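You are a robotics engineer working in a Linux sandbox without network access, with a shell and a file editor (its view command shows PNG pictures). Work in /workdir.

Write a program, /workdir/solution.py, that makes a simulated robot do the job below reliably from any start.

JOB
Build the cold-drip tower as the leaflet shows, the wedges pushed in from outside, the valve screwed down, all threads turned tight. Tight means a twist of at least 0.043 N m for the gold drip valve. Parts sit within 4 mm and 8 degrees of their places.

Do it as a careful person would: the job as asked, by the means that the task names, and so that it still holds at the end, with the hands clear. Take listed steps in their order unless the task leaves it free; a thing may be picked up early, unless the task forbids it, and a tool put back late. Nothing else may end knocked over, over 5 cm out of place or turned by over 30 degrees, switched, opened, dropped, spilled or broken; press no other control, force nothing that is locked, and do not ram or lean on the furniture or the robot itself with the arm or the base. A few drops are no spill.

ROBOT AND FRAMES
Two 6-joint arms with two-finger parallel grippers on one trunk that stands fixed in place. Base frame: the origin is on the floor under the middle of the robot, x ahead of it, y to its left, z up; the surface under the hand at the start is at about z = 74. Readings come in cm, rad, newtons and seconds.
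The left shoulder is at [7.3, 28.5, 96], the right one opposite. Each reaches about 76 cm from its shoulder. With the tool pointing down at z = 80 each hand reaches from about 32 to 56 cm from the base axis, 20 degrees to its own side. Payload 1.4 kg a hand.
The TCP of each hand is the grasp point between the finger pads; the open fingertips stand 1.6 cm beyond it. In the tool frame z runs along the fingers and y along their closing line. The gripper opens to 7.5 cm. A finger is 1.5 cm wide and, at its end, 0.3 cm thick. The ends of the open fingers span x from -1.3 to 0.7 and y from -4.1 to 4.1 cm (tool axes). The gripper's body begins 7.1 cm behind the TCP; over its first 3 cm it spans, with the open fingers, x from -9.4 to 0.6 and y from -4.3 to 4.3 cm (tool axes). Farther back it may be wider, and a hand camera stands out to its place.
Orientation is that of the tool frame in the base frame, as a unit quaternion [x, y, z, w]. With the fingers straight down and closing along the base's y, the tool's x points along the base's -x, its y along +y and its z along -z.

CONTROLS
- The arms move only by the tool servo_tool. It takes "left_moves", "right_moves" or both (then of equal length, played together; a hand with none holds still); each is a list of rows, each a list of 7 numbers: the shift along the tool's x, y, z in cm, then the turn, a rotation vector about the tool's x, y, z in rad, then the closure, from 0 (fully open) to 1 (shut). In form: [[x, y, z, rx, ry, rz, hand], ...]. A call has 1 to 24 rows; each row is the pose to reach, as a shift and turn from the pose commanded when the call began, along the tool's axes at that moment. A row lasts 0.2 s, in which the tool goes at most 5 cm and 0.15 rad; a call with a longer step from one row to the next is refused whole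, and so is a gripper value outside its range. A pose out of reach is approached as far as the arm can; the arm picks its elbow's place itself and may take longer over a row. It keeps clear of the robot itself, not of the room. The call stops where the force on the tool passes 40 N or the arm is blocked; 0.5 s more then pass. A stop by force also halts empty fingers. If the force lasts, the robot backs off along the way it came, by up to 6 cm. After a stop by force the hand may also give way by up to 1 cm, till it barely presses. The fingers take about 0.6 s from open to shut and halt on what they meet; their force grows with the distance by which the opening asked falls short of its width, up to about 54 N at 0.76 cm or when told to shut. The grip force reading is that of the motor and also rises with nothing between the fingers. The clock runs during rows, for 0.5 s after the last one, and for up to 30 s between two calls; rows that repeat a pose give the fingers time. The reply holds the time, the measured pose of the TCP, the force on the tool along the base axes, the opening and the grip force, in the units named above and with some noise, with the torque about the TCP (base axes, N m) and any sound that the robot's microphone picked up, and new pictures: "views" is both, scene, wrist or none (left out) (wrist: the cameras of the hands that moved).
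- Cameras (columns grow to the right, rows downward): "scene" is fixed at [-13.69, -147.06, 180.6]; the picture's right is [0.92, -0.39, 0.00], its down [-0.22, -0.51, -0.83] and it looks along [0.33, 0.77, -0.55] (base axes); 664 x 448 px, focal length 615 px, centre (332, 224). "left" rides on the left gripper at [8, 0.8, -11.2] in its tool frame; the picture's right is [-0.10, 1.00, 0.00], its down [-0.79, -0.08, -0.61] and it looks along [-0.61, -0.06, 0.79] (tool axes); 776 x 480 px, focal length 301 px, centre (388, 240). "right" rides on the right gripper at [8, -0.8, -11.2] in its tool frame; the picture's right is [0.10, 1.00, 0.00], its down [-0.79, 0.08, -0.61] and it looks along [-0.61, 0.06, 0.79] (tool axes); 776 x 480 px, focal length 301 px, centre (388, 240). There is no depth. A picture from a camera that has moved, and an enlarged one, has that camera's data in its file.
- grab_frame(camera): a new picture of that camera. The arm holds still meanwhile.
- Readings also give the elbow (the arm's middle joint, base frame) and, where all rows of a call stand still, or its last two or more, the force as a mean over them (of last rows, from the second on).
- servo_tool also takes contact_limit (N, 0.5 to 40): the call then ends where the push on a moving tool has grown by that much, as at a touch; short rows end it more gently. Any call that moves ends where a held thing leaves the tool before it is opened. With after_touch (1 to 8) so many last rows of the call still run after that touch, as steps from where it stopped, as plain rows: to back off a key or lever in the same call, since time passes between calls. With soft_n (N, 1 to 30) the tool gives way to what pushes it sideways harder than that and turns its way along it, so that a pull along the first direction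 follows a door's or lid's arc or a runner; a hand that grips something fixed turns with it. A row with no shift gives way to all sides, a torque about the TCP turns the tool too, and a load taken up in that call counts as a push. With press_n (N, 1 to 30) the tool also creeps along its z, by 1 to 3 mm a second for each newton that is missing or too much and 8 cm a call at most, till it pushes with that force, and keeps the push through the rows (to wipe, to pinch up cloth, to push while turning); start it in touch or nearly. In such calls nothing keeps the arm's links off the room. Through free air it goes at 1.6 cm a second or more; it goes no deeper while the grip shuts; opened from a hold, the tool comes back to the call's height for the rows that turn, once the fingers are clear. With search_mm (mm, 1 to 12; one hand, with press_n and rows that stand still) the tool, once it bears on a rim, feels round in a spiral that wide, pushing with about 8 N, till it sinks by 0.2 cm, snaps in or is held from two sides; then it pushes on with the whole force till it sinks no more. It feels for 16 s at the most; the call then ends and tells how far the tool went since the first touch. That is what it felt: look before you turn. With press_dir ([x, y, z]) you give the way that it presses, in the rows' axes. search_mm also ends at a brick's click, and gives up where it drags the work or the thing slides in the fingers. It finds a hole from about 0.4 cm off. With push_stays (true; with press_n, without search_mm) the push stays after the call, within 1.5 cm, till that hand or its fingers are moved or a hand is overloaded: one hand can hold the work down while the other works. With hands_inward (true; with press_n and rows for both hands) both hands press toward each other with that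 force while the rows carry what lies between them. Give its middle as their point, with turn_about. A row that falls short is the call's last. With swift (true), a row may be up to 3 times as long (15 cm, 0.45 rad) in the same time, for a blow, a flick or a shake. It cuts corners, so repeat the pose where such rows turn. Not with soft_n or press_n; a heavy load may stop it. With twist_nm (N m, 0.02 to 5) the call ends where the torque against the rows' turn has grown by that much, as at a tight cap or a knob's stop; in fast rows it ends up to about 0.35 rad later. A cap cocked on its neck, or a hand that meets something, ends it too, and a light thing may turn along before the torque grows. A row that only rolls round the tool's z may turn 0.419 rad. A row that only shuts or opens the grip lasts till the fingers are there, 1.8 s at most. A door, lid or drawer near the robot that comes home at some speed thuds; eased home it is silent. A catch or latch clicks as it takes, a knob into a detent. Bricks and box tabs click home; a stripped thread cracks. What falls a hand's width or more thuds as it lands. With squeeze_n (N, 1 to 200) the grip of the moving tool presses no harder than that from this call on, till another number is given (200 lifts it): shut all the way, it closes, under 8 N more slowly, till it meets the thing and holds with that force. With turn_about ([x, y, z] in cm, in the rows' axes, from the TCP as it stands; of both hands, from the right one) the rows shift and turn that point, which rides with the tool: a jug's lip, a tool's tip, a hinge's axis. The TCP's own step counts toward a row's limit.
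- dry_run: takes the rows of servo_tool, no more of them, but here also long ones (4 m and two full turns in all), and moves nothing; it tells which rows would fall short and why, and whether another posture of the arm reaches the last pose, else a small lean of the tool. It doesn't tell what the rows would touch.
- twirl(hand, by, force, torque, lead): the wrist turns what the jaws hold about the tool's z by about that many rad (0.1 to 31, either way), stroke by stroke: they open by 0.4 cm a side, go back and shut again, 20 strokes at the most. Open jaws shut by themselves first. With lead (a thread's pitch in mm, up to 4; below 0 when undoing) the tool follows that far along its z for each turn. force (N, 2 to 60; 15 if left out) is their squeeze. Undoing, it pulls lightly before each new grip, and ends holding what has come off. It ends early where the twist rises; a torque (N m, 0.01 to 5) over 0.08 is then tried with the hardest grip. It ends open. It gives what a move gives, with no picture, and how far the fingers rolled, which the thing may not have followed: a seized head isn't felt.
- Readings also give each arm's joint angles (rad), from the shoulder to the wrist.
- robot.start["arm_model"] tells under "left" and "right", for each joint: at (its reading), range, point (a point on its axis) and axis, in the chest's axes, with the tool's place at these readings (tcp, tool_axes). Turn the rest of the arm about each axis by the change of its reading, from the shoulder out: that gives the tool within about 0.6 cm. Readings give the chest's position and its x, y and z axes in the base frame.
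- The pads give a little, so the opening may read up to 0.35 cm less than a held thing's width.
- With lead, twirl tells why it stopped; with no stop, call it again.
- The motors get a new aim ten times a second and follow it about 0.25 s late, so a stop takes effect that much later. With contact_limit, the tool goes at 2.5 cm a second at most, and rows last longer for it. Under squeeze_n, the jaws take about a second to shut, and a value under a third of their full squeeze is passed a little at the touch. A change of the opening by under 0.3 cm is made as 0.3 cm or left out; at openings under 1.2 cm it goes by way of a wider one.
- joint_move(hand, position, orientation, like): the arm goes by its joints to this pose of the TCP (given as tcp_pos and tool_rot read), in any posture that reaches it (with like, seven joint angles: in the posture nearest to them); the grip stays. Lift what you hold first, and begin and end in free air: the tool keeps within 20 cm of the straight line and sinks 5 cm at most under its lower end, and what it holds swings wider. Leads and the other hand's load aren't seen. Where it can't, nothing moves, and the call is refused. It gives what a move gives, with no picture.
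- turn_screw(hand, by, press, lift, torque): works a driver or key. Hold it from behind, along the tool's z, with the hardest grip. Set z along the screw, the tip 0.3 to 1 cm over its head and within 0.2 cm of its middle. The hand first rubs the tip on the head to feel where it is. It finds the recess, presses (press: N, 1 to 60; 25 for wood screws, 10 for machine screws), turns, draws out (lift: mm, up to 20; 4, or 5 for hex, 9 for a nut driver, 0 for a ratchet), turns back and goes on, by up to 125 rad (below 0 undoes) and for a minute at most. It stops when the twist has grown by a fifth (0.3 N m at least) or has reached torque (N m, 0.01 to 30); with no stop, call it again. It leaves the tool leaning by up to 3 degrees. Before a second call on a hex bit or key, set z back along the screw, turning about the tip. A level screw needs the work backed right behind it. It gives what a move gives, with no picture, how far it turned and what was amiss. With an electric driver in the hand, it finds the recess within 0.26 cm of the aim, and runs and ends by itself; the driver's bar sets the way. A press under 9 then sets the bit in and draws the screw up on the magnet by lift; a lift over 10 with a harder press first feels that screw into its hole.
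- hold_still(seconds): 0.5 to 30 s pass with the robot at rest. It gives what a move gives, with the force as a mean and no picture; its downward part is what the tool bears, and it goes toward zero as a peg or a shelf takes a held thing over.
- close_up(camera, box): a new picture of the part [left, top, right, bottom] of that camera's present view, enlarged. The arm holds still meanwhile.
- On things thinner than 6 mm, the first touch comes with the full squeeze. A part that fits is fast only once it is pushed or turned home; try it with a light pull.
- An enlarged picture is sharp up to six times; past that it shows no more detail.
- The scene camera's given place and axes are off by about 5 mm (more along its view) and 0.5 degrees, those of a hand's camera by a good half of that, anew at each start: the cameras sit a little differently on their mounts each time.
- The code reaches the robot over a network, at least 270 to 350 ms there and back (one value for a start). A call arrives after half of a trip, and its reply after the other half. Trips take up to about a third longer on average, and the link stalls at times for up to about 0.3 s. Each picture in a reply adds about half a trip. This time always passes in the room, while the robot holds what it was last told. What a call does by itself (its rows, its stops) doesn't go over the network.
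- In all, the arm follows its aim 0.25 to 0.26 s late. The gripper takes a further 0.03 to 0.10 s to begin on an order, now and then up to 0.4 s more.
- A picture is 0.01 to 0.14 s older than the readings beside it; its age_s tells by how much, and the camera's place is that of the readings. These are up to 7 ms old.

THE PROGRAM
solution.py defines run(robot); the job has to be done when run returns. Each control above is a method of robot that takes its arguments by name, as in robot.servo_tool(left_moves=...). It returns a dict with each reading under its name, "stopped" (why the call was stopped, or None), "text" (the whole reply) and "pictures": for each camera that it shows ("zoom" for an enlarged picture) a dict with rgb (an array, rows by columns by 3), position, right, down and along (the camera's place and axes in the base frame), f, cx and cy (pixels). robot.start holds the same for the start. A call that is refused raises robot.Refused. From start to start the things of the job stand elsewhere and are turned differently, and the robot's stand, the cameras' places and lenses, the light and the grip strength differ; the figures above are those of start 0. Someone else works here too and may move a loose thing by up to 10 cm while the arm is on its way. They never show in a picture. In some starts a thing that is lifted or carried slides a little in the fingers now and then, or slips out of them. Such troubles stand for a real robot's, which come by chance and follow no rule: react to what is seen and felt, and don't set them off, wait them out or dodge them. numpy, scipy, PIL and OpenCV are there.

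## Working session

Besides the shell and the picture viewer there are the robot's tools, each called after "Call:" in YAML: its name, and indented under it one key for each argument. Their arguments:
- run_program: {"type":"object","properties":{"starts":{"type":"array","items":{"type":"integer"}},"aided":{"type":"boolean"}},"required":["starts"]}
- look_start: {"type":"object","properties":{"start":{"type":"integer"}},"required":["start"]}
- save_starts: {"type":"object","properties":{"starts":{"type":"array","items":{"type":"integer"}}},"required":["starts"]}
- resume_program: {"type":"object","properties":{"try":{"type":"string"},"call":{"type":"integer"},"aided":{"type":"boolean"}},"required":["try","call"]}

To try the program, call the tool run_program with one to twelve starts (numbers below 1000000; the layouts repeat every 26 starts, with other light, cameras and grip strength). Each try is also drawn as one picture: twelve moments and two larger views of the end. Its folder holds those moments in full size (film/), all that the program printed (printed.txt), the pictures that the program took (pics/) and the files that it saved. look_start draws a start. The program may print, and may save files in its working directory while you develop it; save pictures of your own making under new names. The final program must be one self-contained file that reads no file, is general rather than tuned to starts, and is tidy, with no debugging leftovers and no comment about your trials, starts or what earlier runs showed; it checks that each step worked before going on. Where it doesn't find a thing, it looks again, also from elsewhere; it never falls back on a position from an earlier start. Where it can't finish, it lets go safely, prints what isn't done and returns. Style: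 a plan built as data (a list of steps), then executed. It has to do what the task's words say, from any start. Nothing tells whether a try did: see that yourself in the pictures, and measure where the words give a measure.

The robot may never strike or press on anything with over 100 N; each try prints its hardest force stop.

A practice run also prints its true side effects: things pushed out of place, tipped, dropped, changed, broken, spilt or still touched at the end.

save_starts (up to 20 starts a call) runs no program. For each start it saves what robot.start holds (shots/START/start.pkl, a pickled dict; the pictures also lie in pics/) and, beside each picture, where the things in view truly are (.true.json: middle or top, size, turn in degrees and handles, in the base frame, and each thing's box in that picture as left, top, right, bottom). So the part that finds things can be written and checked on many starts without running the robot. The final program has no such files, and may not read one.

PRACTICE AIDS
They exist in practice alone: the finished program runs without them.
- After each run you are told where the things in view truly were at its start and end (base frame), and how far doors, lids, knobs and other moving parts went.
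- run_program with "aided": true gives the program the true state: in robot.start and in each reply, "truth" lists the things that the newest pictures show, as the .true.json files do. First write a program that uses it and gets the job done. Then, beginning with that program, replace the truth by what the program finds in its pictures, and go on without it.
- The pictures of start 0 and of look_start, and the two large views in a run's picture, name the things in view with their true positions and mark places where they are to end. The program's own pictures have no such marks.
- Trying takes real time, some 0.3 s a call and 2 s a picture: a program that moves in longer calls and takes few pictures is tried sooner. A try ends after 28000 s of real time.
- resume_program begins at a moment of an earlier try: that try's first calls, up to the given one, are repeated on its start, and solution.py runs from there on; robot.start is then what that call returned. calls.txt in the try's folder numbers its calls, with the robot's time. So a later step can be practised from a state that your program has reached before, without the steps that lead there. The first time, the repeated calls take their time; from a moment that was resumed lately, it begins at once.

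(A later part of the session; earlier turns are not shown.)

```bash
cd /workdir && wc -l src/*.py && cat src/45_arm.py
```

```text
   113 src/10_geometry.py
    54 src/15_kinematics.py
   211 src/20_shapes.py
   222 src/30_vision.py
   131 src/35_finding.py
   107 src/40_belief.py
   299 src/45_arm.py
   141 src/50_planning.py
   179 src/52_grasps.py
   313 src/55_world.py
   107 src/60_hands.py
   481 src/65_handling.py
    88 src/70_site.py
    97 src/72_dragging.py
   136 src/75_jobs.py
    77 src/80_fasteners.py
    63 src/90_plan.py
  2819 total


# ---------------------------------------------------------------- an arm

FULL_OPENING = 7.5
WEIGHTS = {'base': 2.6, 'upright': 0.65, 'carafe': 0.6, 'short shelf': 0.5, 'long shelf': 0.55, 'brewing glass': 0.45, 'blue glass': 0.5}
FINGER_BACK = np.array([(0.65, 0.276, 1.6), (0.65, 0.759, -1.125), (0.65, 2.3, -4.8), (0.65, 2.3, -7.0)])
FINGER_PAD = np.array([(0.65, 0, 1.6), (-0.42, 0, 1.6), (-1.44, 0, 0.58), (-4.54, 0, -4.35)])


def both_fingers(points, opening):
    """Points of the finger on the tool's +y side, given from its pad, and their twins on the other."""
    points = np.array(points, float)
    points[..., 1] += opening / 2
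    twins = points.copy()
    twins[..., 1] *= -1
    return np.concatenate([points, twins])


def balls(radius, xs, ys, zs):
    return [(x, y, z, radius) for x in xs for y in ys for z in zs]


def finger_balls():
    """Balls that fill a finger; those of the tip, which is steered by sight, may come closer to things."""
    result = []
    for z in (1.38, 0.7, 0.0, -0.8, -1.7, -2.7, -3.9, -5.9):
        radius = max(np.interp(-z, -FINGER_BACK[:, 2], FINGER_BACK[:, 1]) / 2, 0.22)
        far = np.interp(-z, (-1.6, -0.6, 3.8, 5.1), (-0.45, -1.5, -5.5, -9.9))
        spared = np.interp(z, (-1.5, 0.7), (0, 0.4))
        result += balls(radius - spared, np.linspace(far + radius, 0.65 - radius, 2 + int(-far / (1 + radius))), [radius], [z])
    return np.array(result + balls(1.5, np.linspace(-8.4, -2.4, 4), [1.5], [-5.9]))


FINGER_BALLS = finger_balls()
PALM_BALLS = np.array(balls(1.2, np.linspace(-8.5, -0.5, 5), np.linspace(-3.6, 3.6, 5), [-7.4])
                      + balls(3.1, [-4.4], [0], np.linspace(-10.5, -18.5, 5)) + balls(1.5, [-8.3], [0], [-9.5])
                      + balls(0.7, np.linspace(-1, 6.5, 8), [0], [-12.3])
                      + balls(2.0, [8.4], [0], [-12.0]))
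LINK_BALLS = {1: np.array(balls(4.2, [0], [0], np.linspace(0, 26.4, 6))),
              2: np.array(balls(3.8, np.linspace(4, 24.5, 6), [0], [6.0])),
              3: np.array(balls(3.6, [0], [0], [-3.0]) + balls(2.2, [4.8], [0], [-3.4]) + balls(2.0, [5.2, 8.1], [-1.2, 1.2], [-8.6, -6.1]))}


class Tool(Node):
    """The tool's frame.  The true joint angles differ from the read ones by an offset, by sag under the hand's weight,
    by play on the side the motor pulls to, and by a slack and a drift that fade over small and over large moves."""
    MEANS = np.array([[0] * 6, [0, 0, 0, 1e-3, 0, 0], [2.7e-3, 1e-3, 1e-3, 1e-3, 2.5e-3, 2.5e-3], [0] * 6, [0] * 6], float)
    DEVIATIONS = np.array([[0.02, 0.03, 0.03, 0.06, 0.04, 0.06], [1e-6, 3e-4, 3e-4, 8e-4, 1e-3, 1e-3], [1e-3] * 6,
                           [1.5e-3, 1.5e-3, 1.5e-3, 2.5e-3, 2.5e-3, 2.5e-3], [1.5e-3] * 6])

    def __init__(self, belief, shoulder, reading):
        super().__init__(belief, shoulder, None, np.diag(self.DEVIATIONS.ravel() ** 2))
        self.errors, self.reading = self.MEANS.copy(), reading
        self.read(reading, np.zeros(6))

    @staticmethod
    def levers(joints, point=(-3.5, 0, -9.0)):
        """The lever about each joint of a weight at a point of the tool (the hand's own if left out), for rows of joint angles."""
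        frames = chain(joints)
        arms = (frames[:, 6] @ (*point, 1))[:, None, :3] - frames[:, :6, :3, 3]
        return -cross(frames[:, range(6), :3, AXES].swapaxes(0, 1), arms)[..., 2]

    def read(self, reading, lag):
        moves = np.abs(reading - self.reading)
        kept = np.exp([-moves / 0.03 - 0.003, np.full(6, -moves.sum() / 1.5)])
        fading = slice(self.part.stop - 12, self.part.stop)
        slope = np.eye(len(self.belief.covariance))[fading] * kept.reshape(12, 1)
        self.belief.replace(fading, slope, np.diag(((1 - kept ** 2) * self.DEVIATIONS[3:] ** 2).ravel()))
        self.errors[3:] *= kept
        self.reading, self.side = reading, np.tanh(lag / 0.004)
        self.causes = np.array([np.ones(6), self.levers(reading)[0], -self.side, np.ones(6), np.ones(6)])
        self.correct(np.zeros(30))

    def unsettle(self, angle):
        """Allows for more drift in the joints than usual."""
        drift = slice(self.part.stop - 6, self.part.stop)
        self.belief.covariance[drift, drift] += angle ** 2 * np.eye(6)

    def correct(self, step):
        self.errors += step.reshape(5, 6)
        self.joints = self.reading + (self.errors * self.causes).sum(0)
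        self.frames = chain(self.joints)[0]
        self.local = self.frames[6]

    def own_slope(self, point):
        return np.tile(jacobian(self.outer @ self.frames, point), 5) * self.causes.ravel()

    def readings_for(self, joints):
        """What the motors will read at these true joint angles, play aside."""
        return joints - self.errors[0] - self.errors[1] * self.levers(joints) - self.errors[4]


class Arm:
    """One arm with its hand and camera.  It is steered by joint angles, with friction made up for."""
    ROW_TIME, MOST_ROWS = 0.2, 24
    SCATTER = 0.002
    DRAG = np.array([(-6, -3, -9, -11.5, -12.5, -12), (6, -4, 3, 11.5, 12.5, 12)]) * 1e-3
    DRAG_PER_LEVER = np.array([0, 0.55, 0.35, 0.4, 0.5, 0]) * 1e-3
    STIFFNESS = np.array([8000, 8000, 8000, 1000, 1000, 1000])

    def __init__(self, world, side, start):
        self.world, self.side = world, side
        self.outward = 1 if side == 'left' else -1
        belief, reading = world.belief, read_joints(start, side)
        shoulder = Node(belief, None, pose((6, 30 * self.outward, 96)), np.diag(np.array([1.5, 0.6, 0.5, 0.01, 0.02, 0.005]) ** 2))
        self.nominal_shoulder = shoulder.pose
        self.tool = Tool(belief, shoulder, reading)
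        self.nominal_mount = inverse(shoulder.pose @ chain(reading)[0, 6]) @ camera_pose(start['pictures'][side])
        self.camera = Camera(side, start['pictures'][side], belief, self.tool, self.nominal_mount, doubt(0.35, 0.004))
        self.aim, self.opening, self.closure = reading, start[side + '_width'], 0.0
        self.drag, self.snags, self.push, self.twist = self.DRAG.copy(), [], 0.0, 0.0
        self.held, self.hold, self.gripped, self.taken_at, self.slipped = None, None, 0.0, None, False

    @property
    def pose(self):
        return self.tool.pose

    @property
    def joints(self):
        return self.tool.joints

    def friction(self, reading):
        """How far each joint trails its aim on the way down and on the way up, with what the hand holds or pushes down."""
        band = self.drag + np.outer((-1, 1), self.DRAG_PER_LEVER * np.abs(Tool.levers(reading)[0]))
        if self.held:
            band -= WEIGHTS.get(self.held.kind, 0.2) * Tool.levers(reading, carry(self.held.local, self.held.shape.middle)) / self.STIFFNESS
        return band + self.push * Tool.levers(reading, PAD) / self.STIFFNESS

    def resting_aim(self):
        """An aim at which the joints stay where they are."""
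        band = self.friction(self.tool.reading)
        return self.tool.reading + np.clip(self.aim - self.tool.reading, *(0.65 * band + 0.35 * band.mean(0)))

    def read(self, reply):
        reading = read_joints(reply, self.side)
        self.tool.read(reading, self.aim - reading)
        self.opening, self.twist = reply[self.side + '_width'], reply[self.side + '_torque'][2]

    def read_picture(self, picture):
        """The camera's place in a picture tells the present readings."""
        reading = joints_for(inverse(self.nominal_shoulder) @ camera_pose(picture) @ inverse(self.nominal_mount))
        self.tool.read(reading, self.aim - reading)

    def solve(self, tools):
        """True joint angles for tool poses in the room."""
        return joints_for(inverse(self.tool.outer) @ tools)

    def margin(self, joints):
        """How far rows of joint angles stay from the joints' limits and from a stretched elbow."""
        readings = self.tool.readings_for(np.nan_to_num(joints).reshape(-1, 6)).reshape(joints.shape)
        margin = np.minimum(np.minimum(readings - LOWEST, HIGHEST - readings).min(-1), (joints[..., 2] + 1.1) / 2)
        return np.nan_to_num(margin, nan=-1.0)

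    def balls(self, joints, opening=None, load=None):
        """Centres, for each row of joint angles, and radii of balls that cover the load, the hand and the links."""
        frames = self.tool.outer @ chain(joints)
        hand = np.vstack([both_fingers(FINGER_BALLS, self.opening if opening is None else opening), PALM_BALLS])
        if load is not None:
            hand = np.vstack([np.pad(load, ((0, 0), (0, 1))), hand])
        groups = {6: hand, **LINK_BALLS}
        centres = [group[:, :3] @ frames[:, i, :3, :3].swapaxes(1, 2) + frames[:, i, None, :3, 3] for i, group in groups.items()]
        return np.hstack(centres), np.concatenate([group[:, 3] for group in groups.values()])

    def resync(self):
        """Makes the commanded pose the read one."""
        self.aim = self.tool.reading
        here = self.nominal_shoulder @ chain(self.aim)[0, 6]
        try:
            self.world.call('joint_move', hand=self.side, position=here[:3, 3].tolist(),
                            orientation=Rotation.from_matrix(here[:3, :3]).as_quat().tolist())
        except self.world.robot.Refused:
            pass

    def send(self, aims, **options):
        """Commands rows of motor angles."""
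        aims = np.vstack([self.aim, np.clip(aims, LOWEST + 0.004, HIGHEST - 0.004)])
        counts = np.ceil(row_lengths(aims, 4.8, 0.145) + 1e-9).astype(int)
        aims = np.vstack([np.linspace(a, b, n + 1)[1:] for a, b, n in zip(aims, aims[1:], counts)])
        for batch in np.array_split(aims, int(np.ceil(len(aims) / self.MOST_ROWS))):
            moves = inverse(chain(self.aim)[0, 6]) @ chain(batch)[:, 6]
            rows = [[*move[:3, 3].tolist(), *turn_of(move[:3, :3]).tolist(), self.closure] for move in moves]
            self.aim = batch[-1]
            reply = self.world.call('servo_tool', **{self.side + '_moves': rows}, **options)
            lag = self.aim - self.tool.reading
            strain = np.abs(lag - np.clip(lag, *self.friction(self.tool.reading))).max()
            if reply['stopped'] or strain > 0.055:
                self.resync()
            if self.held and ('left the tool' in str(reply['stopped']) or self.has_lost_hold()):
                self.slip()
            if reply['stopped'] or strain > 0.18:
                raise Trouble(f"the {self.side} arm was stopped: {reply['stopped'] or 'it was held back'}")

    def take(self, thing, grasp):
        self.held, self.hold, self.gripped, self.taken_at, self.slipped = thing, grasp, self.opening, self.pose, False

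    def has_lost_hold(self):
        return self.opening < 0.8 * self.gripped - 0.3

    def slip(self):
        self.slipped = True
        raise Trouble(f'the {self.held.kind} has slipped')

    def release(self, opening):
        self.held, self.slipped = None, False
        self.grip(opening)

    def follow(self, path, free=True):
        """Moves through rows of true joint angles; in free air it learns the joints' friction from the move."""
        if np.isnan(path).any():
            raise Trouble(f'the {self.side} arm cannot reach there')
        tool, before = self.tool, self.tool.reading
        readings = tool.readings_for(np.vstack([tool.joints, path]))
        readings = readings[1:] - readings[0] + before
        aims, turning_point, way, resting = [], before, np.zeros(6), self.resting_aim()
        for row, (reading, ahead) in enumerate(zip([before, *readings], [readings[min(3, len(path) - 1)], *readings])):
            moved = ahead - turning_point
            going = (np.abs(moved) > 0.001) | (moved * way > 0)
            way, turning_point = np.where(going, np.sign(moved), way), np.where(going, reading, turning_point)
            friction = self.friction(reading)
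            pull = tool.errors[2] * (way - tool.side) + np.where(way > 0, friction[1], friction[0])
            aims.append(np.where(way == 0, resting, reading + pull + (friction.mean(0) - pull) * max(0.45 - 0.15 * row, 0)))
        self.send(aims + aims[-1:] * 2)
        if free:
            stuck = (tool.reading - before) * way < 0.001 + tool.errors[2] * (1 - way * tool.side)
            surprise = np.clip(self.aim - tool.reading + stuck * way * 0.003 - friction, -0.012, 0.012)
            self.drag = np.clip(self.drag + 0.3 * surprise * [way < 0, way > 0], self.DRAG - 0.012, self.DRAG + 0.012)

    def swing_to(self, joints):
        """Moves along a straight line in joint space, easing in and out."""
        length = row_lengths(np.linspace(self.joints, joints, 9), 3.6, 0.11).max() * 8
        for goal in np.linspace(self.joints, joints, int(length / 17) + 2)[1:]:
            self.follow(self.joints + eased(length / (int(length / 17) + 1)) * (goal - self.joints), free=False)

    def line(self, start, goal, shares):
        """Joint angles at these shares of the straight way between two tool poses."""
        step = difference(goal, start)
        return self.solve(np.array([nudged(start, step * share) for share in np.ravel(shares)]))

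    def glide(self, goal, speed=4.0, free=True):
        """Moves the tool along a straight line, in pieces of which each makes up for the error of the last."""
        start, step = self.pose, difference(goal, self.pose)
        length = max(np.linalg.norm(step[:3]), 25 * np.linalg.norm(step[3:]))
        if self.margin(self.line(start, goal, np.linspace(0.1, 1, 10))).min() < -0.12:
            raise Trouble(f'the {self.side} arm cannot reach there')
        pieces = int(length / 7) + 1
        for share in np.arange(1, pieces + 1) / pieces:
            self.follow(self.line(self.pose, nudged(start, step * share), eased(length / pieces / speed / self.ROW_TIME)), free)

    def circle(self, centre, angle, rise=0.0, free=True):
        """Swings the tool about the upright through a point, as far as the arm can; tells by what angle."""
        start, shares = self.pose, eased(abs(angle) / 0.125).ravel()
        path = self.solve(np.array([shifted(about(centre, Z * angle * share) @ start, rise * min(4 * share, 1) * Z) for share in shares]))
        count = max(np.cumprod(self.margin(path) > 0.01).sum(), 1)
        self.follow(path[:count], free)
        return angle * shares[count - 1]

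    def bear_down(self, force):
        """From now on the hand pushes down with this force on what it grips."""
        self.push = force
        self.send(np.linspace(self.aim, self.resting_aim(), 5)[1:])

    def jog(self, step, free=True):
        """Turns the joints by small angles."""
        count = 4 + int(np.abs(step).max() / 0.015)
        self.follow(self.joints + np.arange(1, count + 1)[:, None] / count * step, free)

    def trim(self, error, point, weights, free=True):
        """Makes a small nudge about a point with those joints whose scatter harms it least, as the weights judge an error."""
        slope, error = weights @ jacobian(self.tool.outer @ self.tool.frames, point), weights @ error
        room = self.tool.reading - np.array([LOWEST, HIGHEST]) + (self.friction(self.tool.reading) - [[0.004], [-0.004]])
        slopes = slope * SUBSETS[:, None]
        steps = np.linalg.solve(slopes.swapaxes(1, 2) @ slopes + 50 * np.eye(6), slopes.swapaxes(1, 2) @ error[:, None])[..., 0]
        steps = np.clip(np.sign(steps) * np.maximum(np.abs(steps), 0.0025) * SUBSETS, np.minimum(-room[0], 0), np.maximum(-room[1], 0))
        costs = ((steps @ slope.T - error) ** 2).sum(1) + (slopes ** 2).sum((1, 2)) * self.SCATTER ** 2
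        self.jog(steps[costs.argmin()], free)

    def grip(self, opening, squeeze=None):
        """Sets the fingers' opening; with a squeeze, they shut until they hold with that force."""
        self.closure = 1.0 if squeeze else float(np.clip(1 - opening / FULL_OPENING, 0, 1))
        self.send([self.resting_aim()] * (7 if squeeze else 4), **({'squeeze_n': squeeze} if squeeze else {}))


SUBSETS = np.array(list(itertools.product((0, 1), repeat=6)))[1:]


def row_lengths(joints, shift, angle):
    """The steps between rows of joint angles, as multiples of an allowed shift or turn of the tool."""
    tools = chain(joints)[:, 6]
    shifts = np.linalg.norm(np.diff(tools[:, :3, 3], axis=0), axis=1)
    cosines = ((tools[1:, :3, :3] * tools[:-1, :3, :3]).sum((1, 2)) - 1) / 2
    return np.maximum(shifts / shift, np.arccos(np.clip(cosines, -1, 1)) / angle)


def eased(rows):
    """Shares of a way that takes about that many rows at full speed, as a column."""
    count = int(np.ceil(rows)) + 2
    speeds = np.minimum(np.minimum(np.arange(1, count + 1), np.arange(count, 0, -1)), 3)
    return (np.cumsum(speeds) / speeds.sum())[:, None]
```

```bash
cd /workdir && cat src/90_plan.py
```

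```text
# ---------------------------------------------------------------- the plan

Step = namedtuple('Step', 'name action arguments needed', defaults=((), True))
PLAN = [
    Step('look over the table', survey),
    Step('draw in what is out of reach', gather, needed=False),
    Step('choose the site', choose_site),
    Step('set the base', set_base),
    *[Step(name, fit_part, (name,)) for name in list(SEATS)[:10]],
    Step('first wedge', fit_part, ('first wedge',)),
    Step('press the first wedge home', press_wedge, ('first wedge',)),
    Step('second wedge', fit_part, ('second wedge',)),
    Step('press the second wedge home', press_wedge, ('second wedge',)),
    *[Step(name, fit_part, (name,)) for name in ('blue glass', 'lid', 'valve')],
    Step('screw the valve down', screw_down),
    Step('see to the first wedge', see_to_wedge, ('first wedge',)),
    Step('see to the second wedge', see_to_wedge, ('second wedge',)),
]
ATTEMPTS = 7


def recover(world):
    """Brings the hands into a state from which a step can begin anew, and notes the poses at which it went wrong."""
    for arm in world.arms:
        arm.snags.append(arm.pose)
        if arm.slipped:
            mend_hold(arm)
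        back_away(arm, least=0 if arm.held else 8)
    find_lost(world)


def carry_out(world, step):
    """Tries a step until it has worked; tells whether it has."""
    for arm in world.arms:
        arm.snags.clear()
    for attempt in range(ATTEMPTS):
        try:
            if attempt:
                recover(world)
            step.action(world, *step.arguments)
            return True
        except (Trouble, world.robot.Refused, ValueError, IndexError) as trouble:
            print(f'{step.name}: {trouble}')
    return False


def clear_hand(world, arm):
    """Sets down what a hand holds and takes it away from the work."""
    if arm.held:
        put_down(arm)
    back_away(arm)
    park(arm)


def run(robot):
    world = World(robot)
    done = sum(1 for _ in itertools.takewhile(lambda step: carry_out(world, step) or not step.needed, PLAN))
    for arm in sorted(world.arms, key=lambda arm: not arm.held):
        carry_out(world, Step(f'clear the {arm.side} hand', clear_hand, (arm,)))
    if done < len(PLAN):
        print('Not done:', ', '.join(step.name for step in PLAN[done:]))
```

```bash
cd /workdir && cat src/55_world.py
```

```text
# ---------------------------------------------------------------- watching the table

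def camera_pose(picture):
    axes = np.array([picture['right'], picture['down'], picture['along']]).T
    return pose(picture['position'], Rotation.from_matrix(axes).as_matrix())


class Camera(Node):
    def __init__(self, name, picture, belief, parent, local, covariance):
        super().__init__(belief, parent, local, covariance)
        self.name = name
        self.lens = {'rgb': np.zeros_like(picture['rgb']), **{key: picture[key] for key in ('f', 'cx', 'cy')}}


class Thing(Node):
    SLOT_PLAY = np.diag([1.0, 1.5, 0.2, 0.3, 1.3, 1.0]) ** 2
    SLOT_HOLD = np.diag(np.array([0.25, 0.15, 0.04, 0.007, 1.0, 0.06]) ** -2)

    def __init__(self, belief, kind, where, covariance):
        super().__init__(belief, None, where, covariance)
        self.kind, self.shape, self.slot = kind, SHAPES[kind], None
        self.first_ray, self.credit, self.certain = None, 0.0, kind == 'leaflet'

    def loosen(self, covariance):
        """Adds doubt; an upright that stands in its slot can do little else than lean along the tower."""
        axes = np.kron(np.eye(2), self.pose[:3, :3])
        super().loosen(covariance if self.slot is None else covariance[4, 4] * axes @ self.SLOT_PLAY @ axes.T)

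    def jostle(self):
        """Allows for a part's being brushed by the next; an upright then falls back to how it rests in its slot."""
        self.loosen(doubt(0.015, 0.0015))
        if self.slot is not None:
            slope = np.eye(len(self.belief.covariance))[self.part]
            self.belief.update(slope, self.SLOT_HOLD, self.SLOT_HOLD @ difference(self.slot, self.local))

    def witness(self, view, support):
        """Notes a fit; a thing is certain once it has fitted well and has been seen from two sides."""
        self.credit = max(self.credit, support)
        self.certain = self.certain or self.shows_anew(view) and self.credit > (0.42 if self.shape.clear else 0.7)

    def shows_anew(self, view):
        """Whether a view could make the thing certain, by showing it from another side than it was found from."""
        return not self.certain and unit(self.middle - view.camera[:3, 3]) @ self.first_ray < 0.97

    @property
    def middle(self):
        return carry(self.pose, self.shape.middle)

    @property
    def corners(self):
        return carry(self.pose, self.shape.corners)

    def surroundings(self, gap=1.5):
        return carry(self.pose, self.shape.corners + gap * np.sign(self.shape.corners - self.shape.middle))


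class World:
    """The robot and the things around it, as far as they are known."""

    def __init__(self, robot):
        self.robot, self.belief, self.things, self.placed = robot, Belief(), [], {}
        self.random = np.random.default_rng(0)
        self.arms = self.left, self.right = [Arm(self, side, robot.start) for side in ('left', 'right')]
        self.last_seen, self.site, self.area, picture = {}, None, None, robot.start['pictures']['scene']
        self.scene = Camera('scene', picture, self.belief, None, camera_pose(picture), doubt(0.7, 0.008))

    def call(self, control, **arguments):
        reply = getattr(self.robot, control)(**arguments)
        for arm in self.arms if 'left_joint angles' in reply else ():
            arm.read(reply)
        return reply

    def other(self, arm):
        return self.left if arm is self.right else self.right

    def all(self, kind):
        return [thing for thing in self.things if thing.kind == kind]

    def poses(self):
        return {name: thing.pose for name, thing in self.placed.items()}

    def forget(self, thing):
        self.things.remove(thing)
        self.last_seen[thing.kind] = thing.middle

    def missing(self):
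        """The kinds of which not all are known for certain."""
        return [kind for kind in KINDS if sum(thing.certain for thing in self.all(kind)) < KINDS[kind].count]

    def within(self, points, beyond=0.0):
        """Whether points lie over the part of the table that things were seen on."""
        return (np.abs(points[..., :2] - self.area.mean(0)) < np.ptp(self.area, axis=0) / 2 + beyond).all((-1, -2))

    def strays(self, where):
        """Whether a pose lies too far to the side of the known things to be on their table."""
        return len(self.things) > 10 and abs(where[1, 3] - np.median([thing.middle[1] for thing in self.things])) > 70

    def view(self, camera, picture):
        """A view with the robot's own parts marked as standing in the way."""
        for arm in self.arms:
            if arm.camera is camera:
                arm.read_picture(picture)
        view = View(picture, camera.pose)
        view.source = camera
        for arm in self.arms:
            if arm.camera is camera:
                pieces = [[*FINGER_BACK[:2], *FINGER_PAD[:3], (-2.6, 0, -1.125)],
                          [*FINGER_BACK[1:], (0.65, 0, -7), (-9.9, 0, -5.1), (-9.9, 2.3, -7), (-2.6, 0, -1.125)]]
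                for half in [half for piece in pieces for half in np.split(both_fingers(piece, arm.opening), 2)]:
                    view.cover(carry(arm.pose, half), view.mask)
                view.cover(carry(arm.pose, list(itertools.product((-9.6, 0.9), (-5.2, 5.2), (-5.9, -14)))), view.mask)
                view.mask = cv2.dilate(view.mask, np.ones((5 + 2 * int(view.focal / 300),) * 2, np.uint8))
            else:
                centres, radii = arm.balls(arm.joints)
                view.balls = np.vstack([view.balls, np.column_stack([centres[0], np.maximum(radii, 0.3) + 0.1])])
        return view

    def picture(self, camera, points=None, most=4.0):
        """A new view, enlarged on these points."""
        whole = View(camera.lens, camera.pose)
        pixels = np.clip(whole.project(points)[0] if points is not None else [(0, 0), whole.size], 0, whole.size)
        share = np.clip(((pixels.max(0) - pixels.min(0) + 16) / whole.size).max(), 1 / most, 1)
        if share > 0.85:
            return self.view(camera, self.call('grab_frame', camera=camera.name)['pictures'][camera.name])
        corner = np.clip((pixels.max(0) + pixels.min(0) - share * whole.size) / 2, 0, (1 - share) * whole.size)
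        return self.close_up(camera, [*corner, *(corner + share * whole.size)])

    def close_up(self, camera, part):
        return self.view(camera, self.call('close_up', camera=camera.name, box=[int(value) for value in part])['pictures']['zoom'])

    def fit(self, view, shape, where, covariance, ignored=None):
        """Fits a shape whose pose, as the view's camera sees it, has this covariance."""
        view.camera = view.source.pose
        view.solids = [(thing.shape, thing.pose) for thing in self.things if thing is not ignored] + [(DECK, np.eye(4))]
        ray = unit(carry(where, shape.middle) - view.camera[:3, 3])
        slopes = np.array([np.hstack([np.eye(3), -skew(offset)]) for offset in shape.corners @ where[:3, :3].T])
        slopes = (np.eye(3) - np.outer(ray, ray)) @ slopes
        reach = 2.2 * np.sqrt(np.trace(slopes @ covariance @ slopes.swapaxes(1, 2), axis1=1, axis2=2).mean())
        prior = np.linalg.inv(covariance + 1e-8 * np.eye(6))
        if reach < 0.7:
            return fit_pose(view, shape, where, prior, reach / 2), prior
        span = 0 if shape.round and lean_of(where) < 0.5 else min(int(np.sqrt(covariance[5, 5]) * shape.radius * 4), 6)
        return search(view, shape, where, prior, min(reach, 8.0), np.arange(-span, span + 1) * 0.45 / shape.radius), prior

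    def observe(self, view, thing, leeway, least):
        """Corrects the belief by a thing's edges if they have the least support; tells that support, or None if it is out of sight."""
        where = thing.pose
        slope = thing.slope(where[:3, 3]) - view.source.slope(where[:3, 3])
        expected = slope @ self.belief.covariance @ slope.T
        moved = leeway ** 2 * doubt(0.12, 0.012, pivot=thing.middle - where[:3, 3])
        fit, prior = self.fit(view, thing.shape, where, expected + moved, thing)
        if fit.length < (2 if fit.share > 0.1 else 6):
            return None
        if fit.support < least:
            return fit.support
        pull = (fit.information + prior) @ difference(fit.pose, where)
        tight = expected @ np.linalg.inv(np.eye(6) + fit.information @ expected)
        if pull @ (np.linalg.inv(fit.information + prior) - tight) @ pull > 20:
            seen_from_aside = isinstance(thing.parent, Tool) and thing.parent is not view.source.parent
            thing.loosen(moved / (9 if seen_from_aside else 1))
            if seen_from_aside:
                thing.parent.unsettle(0.004 * leeway)
            elif isinstance(thing.parent, Thing):
                thing.parent.loosen(leeway ** 2 * doubt(0.12, 1e-3, rise=1e-3, yaw=0.012))
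        self.belief.update(slope, fit.information, pull)
        if fit.share > 0.4:
            thing.witness(view, fit.support)
        return fit.support

    def follow(self, view, thing, leeways=(1, 3, 7), lenience=0.0):
        """Observes a thing with more and more leeway for its having moved; a fit farther off has to be clearly better.

        Tells whether it was seen, or None if it is out of sight."""
        least = 0.4 if thing.shape.clear or thing.kind == 'basket' else 0.5
        needed = least - lenience
        for leeway in leeways:
            support = self.observe(view, thing, leeway, needed)
            if support is None or support >= needed:
                return None if support is None else True
            needed = max(needed, least + 0.06, support + 0.16)
        return False

    def evidence(self, view, thing):
        """How much of a thing's outline a view shows where it should be, or -1 if it shows too little of that place."""
        slope = thing.slope(thing.pose[:3, 3]) - view.source.slope(thing.pose[:3, 3])
        fit = self.fit(view, thing.shape, thing.pose, slope @ self.belief.covariance @ slope.T + doubt(0.25, 0.005, yaw=0.03), thing)[0]
        return fit.support if fit.share > 0.3 else -1.0

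    def misread(self, view, thing):
        """Whether a view is fitted clearly better by a wedge that points another way, or by the other shelf."""
        kinds = [thing.kind] + [kind for kind in SHELVES if thing.kind in SHELVES and kind != thing.kind]
        first, *others = (self.fit(view, SHAPES[kind], start, resting_doubt(kind, start, 0.2, 0.05) / len(kinds) ** 4, thing)[0]
                          for kind in kinds for start in readings(kind, thing.pose))
        return any(fit.support > first.support + 0.1 and fit.support * fit.length > 1.1 * first.support * first.length for fit in others)

    def landmarks(self, view, most=8, besides=()):
        """Corrects the belief by the solid things that show best in a view; tells whether most were where they should be."""
        def shown(thing):
            pixels, depth = view.project(carry(thing.pose, thing.shape.points[::8]))
            return view.shows(pixels).sum() / depth.mean() * (3 if thing.kind == 'base' else 1)

        plain = [thing for thing in self.things if not thing.shape.clear and thing.kind != 'leaflet' and thing not in besides]
        seen = [self.follow(view, thing, (1,)) for thing in sorted(filter(shown, plain), key=shown, reverse=True)[:most]]
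        return seen.count(False) <= max(seen.count(True), 1)

    def find_fingers(self, arm):
        """Calibrates a hand camera's mount by the outline of the fingers."""
        lines = [pair for line in (FINGER_BACK[:3], FINGER_PAD) for pair in zip(line, line[1:])] + [(FINGER_BACK[0], FINGER_PAD[0])]
        shape = Shape([box(-1, 1, 1, -1, 1)], lines=both_fingers(lines, arm.opening), clear=True)
        view = self.picture(arm.camera, carry(arm.pose, list(itertools.product((0.65,), (-6, 6), (2.5, -4)))))
        view.mask[:], view.balls, where = 0, view.balls[:0], arm.pose
        prior = np.linalg.inv(arm.tool.doubt_from(arm.camera, where[:3, 3]))
        fit = search(view, shape, where, prior, 1.2)
        if fit.support > 0.6:
            slope = arm.tool.slope(where[:3, 3]) - arm.camera.slope(where[:3, 3])
            self.belief.update(slope, fit.information, (fit.information + prior) @ difference(fit.pose, where))
        return fit.support > 0.6

    def explained(self, view):
        """A mask of what the robot and the known things cover in a view."""
        taken = view.mask.copy()
        for thing in self.things:
            for piece in thing.shape.pieces:
                view.cover(carry(thing.pose, piece), taken)
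        pixels, depths = view.project(view.balls[:, :3])
        for pixel, depth, radius in zip(pixels, depths, view.balls[:, 3]):
            if depth > 2 * radius:
                cv2.circle(taken, np.clip(pixel, -2e4, 2e4).astype(int).tolist(), int(radius * view.focal / depth), 1, -1)
        return cv2.dilate(taken, np.ones((3, 3), np.uint8))

    def try_kind(self, view, kind, where, shift):
        """Fits a kind of thing near a resting pose; tells the fit and how much speaks for it, 0 if it is not there."""
        shape, slope = SHAPES[kind], view.source.slope(where[:3, 3])
        covariance = np.diag(np.diag(slope @ self.belief.covariance @ slope.T) * (0, 0, 1, 1, 1, 0))
        fit = self.fit(view, shape, where, covariance + resting_doubt(kind, where, shift, shift / shape.radius))[0]
        inside, around = likeness(view, kind, fit.pose, np.zeros((1, 3)), self.explained(view))
        plausible = inside[0] > (0.2 if shape.clear else 0.38) and around[0] > (0.75 if kind == 'wedge' and fit.support < 0.67 else 0.45)
        plausible = (plausible or shape.radius > 7 and fit.support > 0.72) and fit.share > 0.45
        if KINDS[kind].stuff == 'white':
            middle = sampled(view, 'white', carry(fit.pose, WHITE_MIDDLES[kind] * Z), view.mask, 0)
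            plausible = plausible and (middle > 0.5) == (kind == 'spreader')
        plausible = plausible and fit.support > LEAST_SUPPORT.get(kind, 0.55) and self.vacant(kind, fit.pose)
        return fit, (fit.support - 0.4) * fit.length * plausible

    def guesses(self, view, kind):
        if kind == 'upright':
            return [resting(kind, *carry(rack.pose, side * RACK_PITCH / 2 * X)[:2], yaw_of(rack.pose))
                    for rack in self.all('rack') for side in (-1, 1)]
        return sightings(view, kind, self.explained(view))

    def scan(self, view, kinds):
        """Looks for missing things in a view and confirms each by a close picture."""
        for kind in [kind for kind in kinds if kind in self.missing()]:
            shape = SHAPES[kind]
            view.camera, view.solids = view.source.pose, []
            for guess in self.guesses(view, kind):
                if kind in self.missing() and self.vacant(kind, guess) and not self.strays(guess):
                    fit = self.try_kind(view, kind, guess, 0.5)[0]
                    if fit.support > LEAST_SUPPORT.get(kind, 0.55) - 0.15 and fit.share > 0.25:
                        around = carry(fit.pose, shape.corners + 1.5 * np.sign(shape.corners - shape.middle))
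                        self.confirm(self.picture(view.source, around, 6.0), kind, fit.pose)

    def vacant(self, kind, where):
        """Whether no known thing fills the place."""
        inner = carry(where, SHAPES[kind].hull)
        return all((thing.shape.distance(carry(inverse(thing.pose), inner)) < -0.3).mean() < 0.15 and
                   np.linalg.norm(thing.middle - carry(where, SHAPES[kind].middle)) > (0.5 if 'rest' in (kind, thing.kind) else 2.5)
                   for thing in self.things)

    def confirm(self, view, kind, where):
        """Takes a sighting in, as the kind of thing that fits the view best."""
        pixel = view.project(carry(where, SHAPES[kind].middle))[0]
        options = []
        for rival in next((group for group in LOOK_ALIKE if kind in group), [kind]):
            spot = view.on_level(pixel, carry(resting(rival, 0, 0, 0), SHAPES[rival].middle)[2])
            for start in readings(rival, resting(rival, *spot[:2], yaw_of(where))):
                options.append((rival, *self.try_kind(view, rival, start, 0.3 if rival == kind else 0.6)))
        kind, fit, merit = max(options, key=lambda option: option[2])
        for thing in self.all(kind):
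            if merit > 0 and KINDS[kind].count == 1 and fit.support > thing.credit + 0.1 and not thing.parent:
                self.things.remove(thing)
        if merit > 0 and kind in self.missing():
            usual = resting(kind, *carry(fit.pose, SHAPES[kind].middle)[:2], yaw_of(fit.pose))
            thing = Thing(self.belief, kind, usual, resting_doubt(kind, usual, 4.0))
            slope = thing.slope(usual[:3, 3]) - view.source.slope(usual[:3, 3])
            self.belief.update(slope, fit.information, fit.information @ difference(fit.pose, usual))
            thing.first_ray, thing.credit = unit(thing.middle - view.camera[:3, 3]), fit.support
            self.things += [thing] * (not self.misread(view, thing))

    def second_looks(self, view):
        """Looks closely at the uncertain things that a view shows from a new side, and drops those that others make needless."""
        for thing in self.things:
            if thing.shows_anew(view) and view.shows(view.project(thing.corners)[0]).mean() > 0.45:
                self.follow(self.picture(view.source, thing.surroundings(), 6.0), thing, (1, 2))
        mistaken = [thing for thing in self.things if thing.kind in SHELVES and thing.credit < 0.85 and self.misread(view, thing)]
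        self.things = [thing for thing in self.things if not self.strays(thing.pose) and thing not in mistaken]
        self.things = [thing for thing in self.things if thing.certain or thing.kind in self.missing()]

    def search_with(self, camera):
        """Scans all that a camera sees: the whole picture, then, for small things, its parts."""
        whole = self.picture(camera)
        self.landmarks(whole)
        self.second_looks(whole)
        self.scan(whole, KINDS)
        for corner in itertools.product((0, 0.32, 0.64), repeat=2):
            small = [kind for kind in self.missing() if SHAPES[kind].radius < 7]
            pixels = (corner + np.mgrid[0:0.36:6j, 0:0.36:6j].reshape(2, -1).T) * (whole.size - 1)
            spots = whole.on_level(pixels, TABLE)[:, :2]
            useful = ((spots > TABLE_LOW) & (spots < TABLE_HIGH)).all(1) & whole.shows(pixels, 0)
            if small and useful.mean() > 0.2:
                self.scan(self.close_up(camera, [*pixels[0], *pixels[-1]]), small)
```

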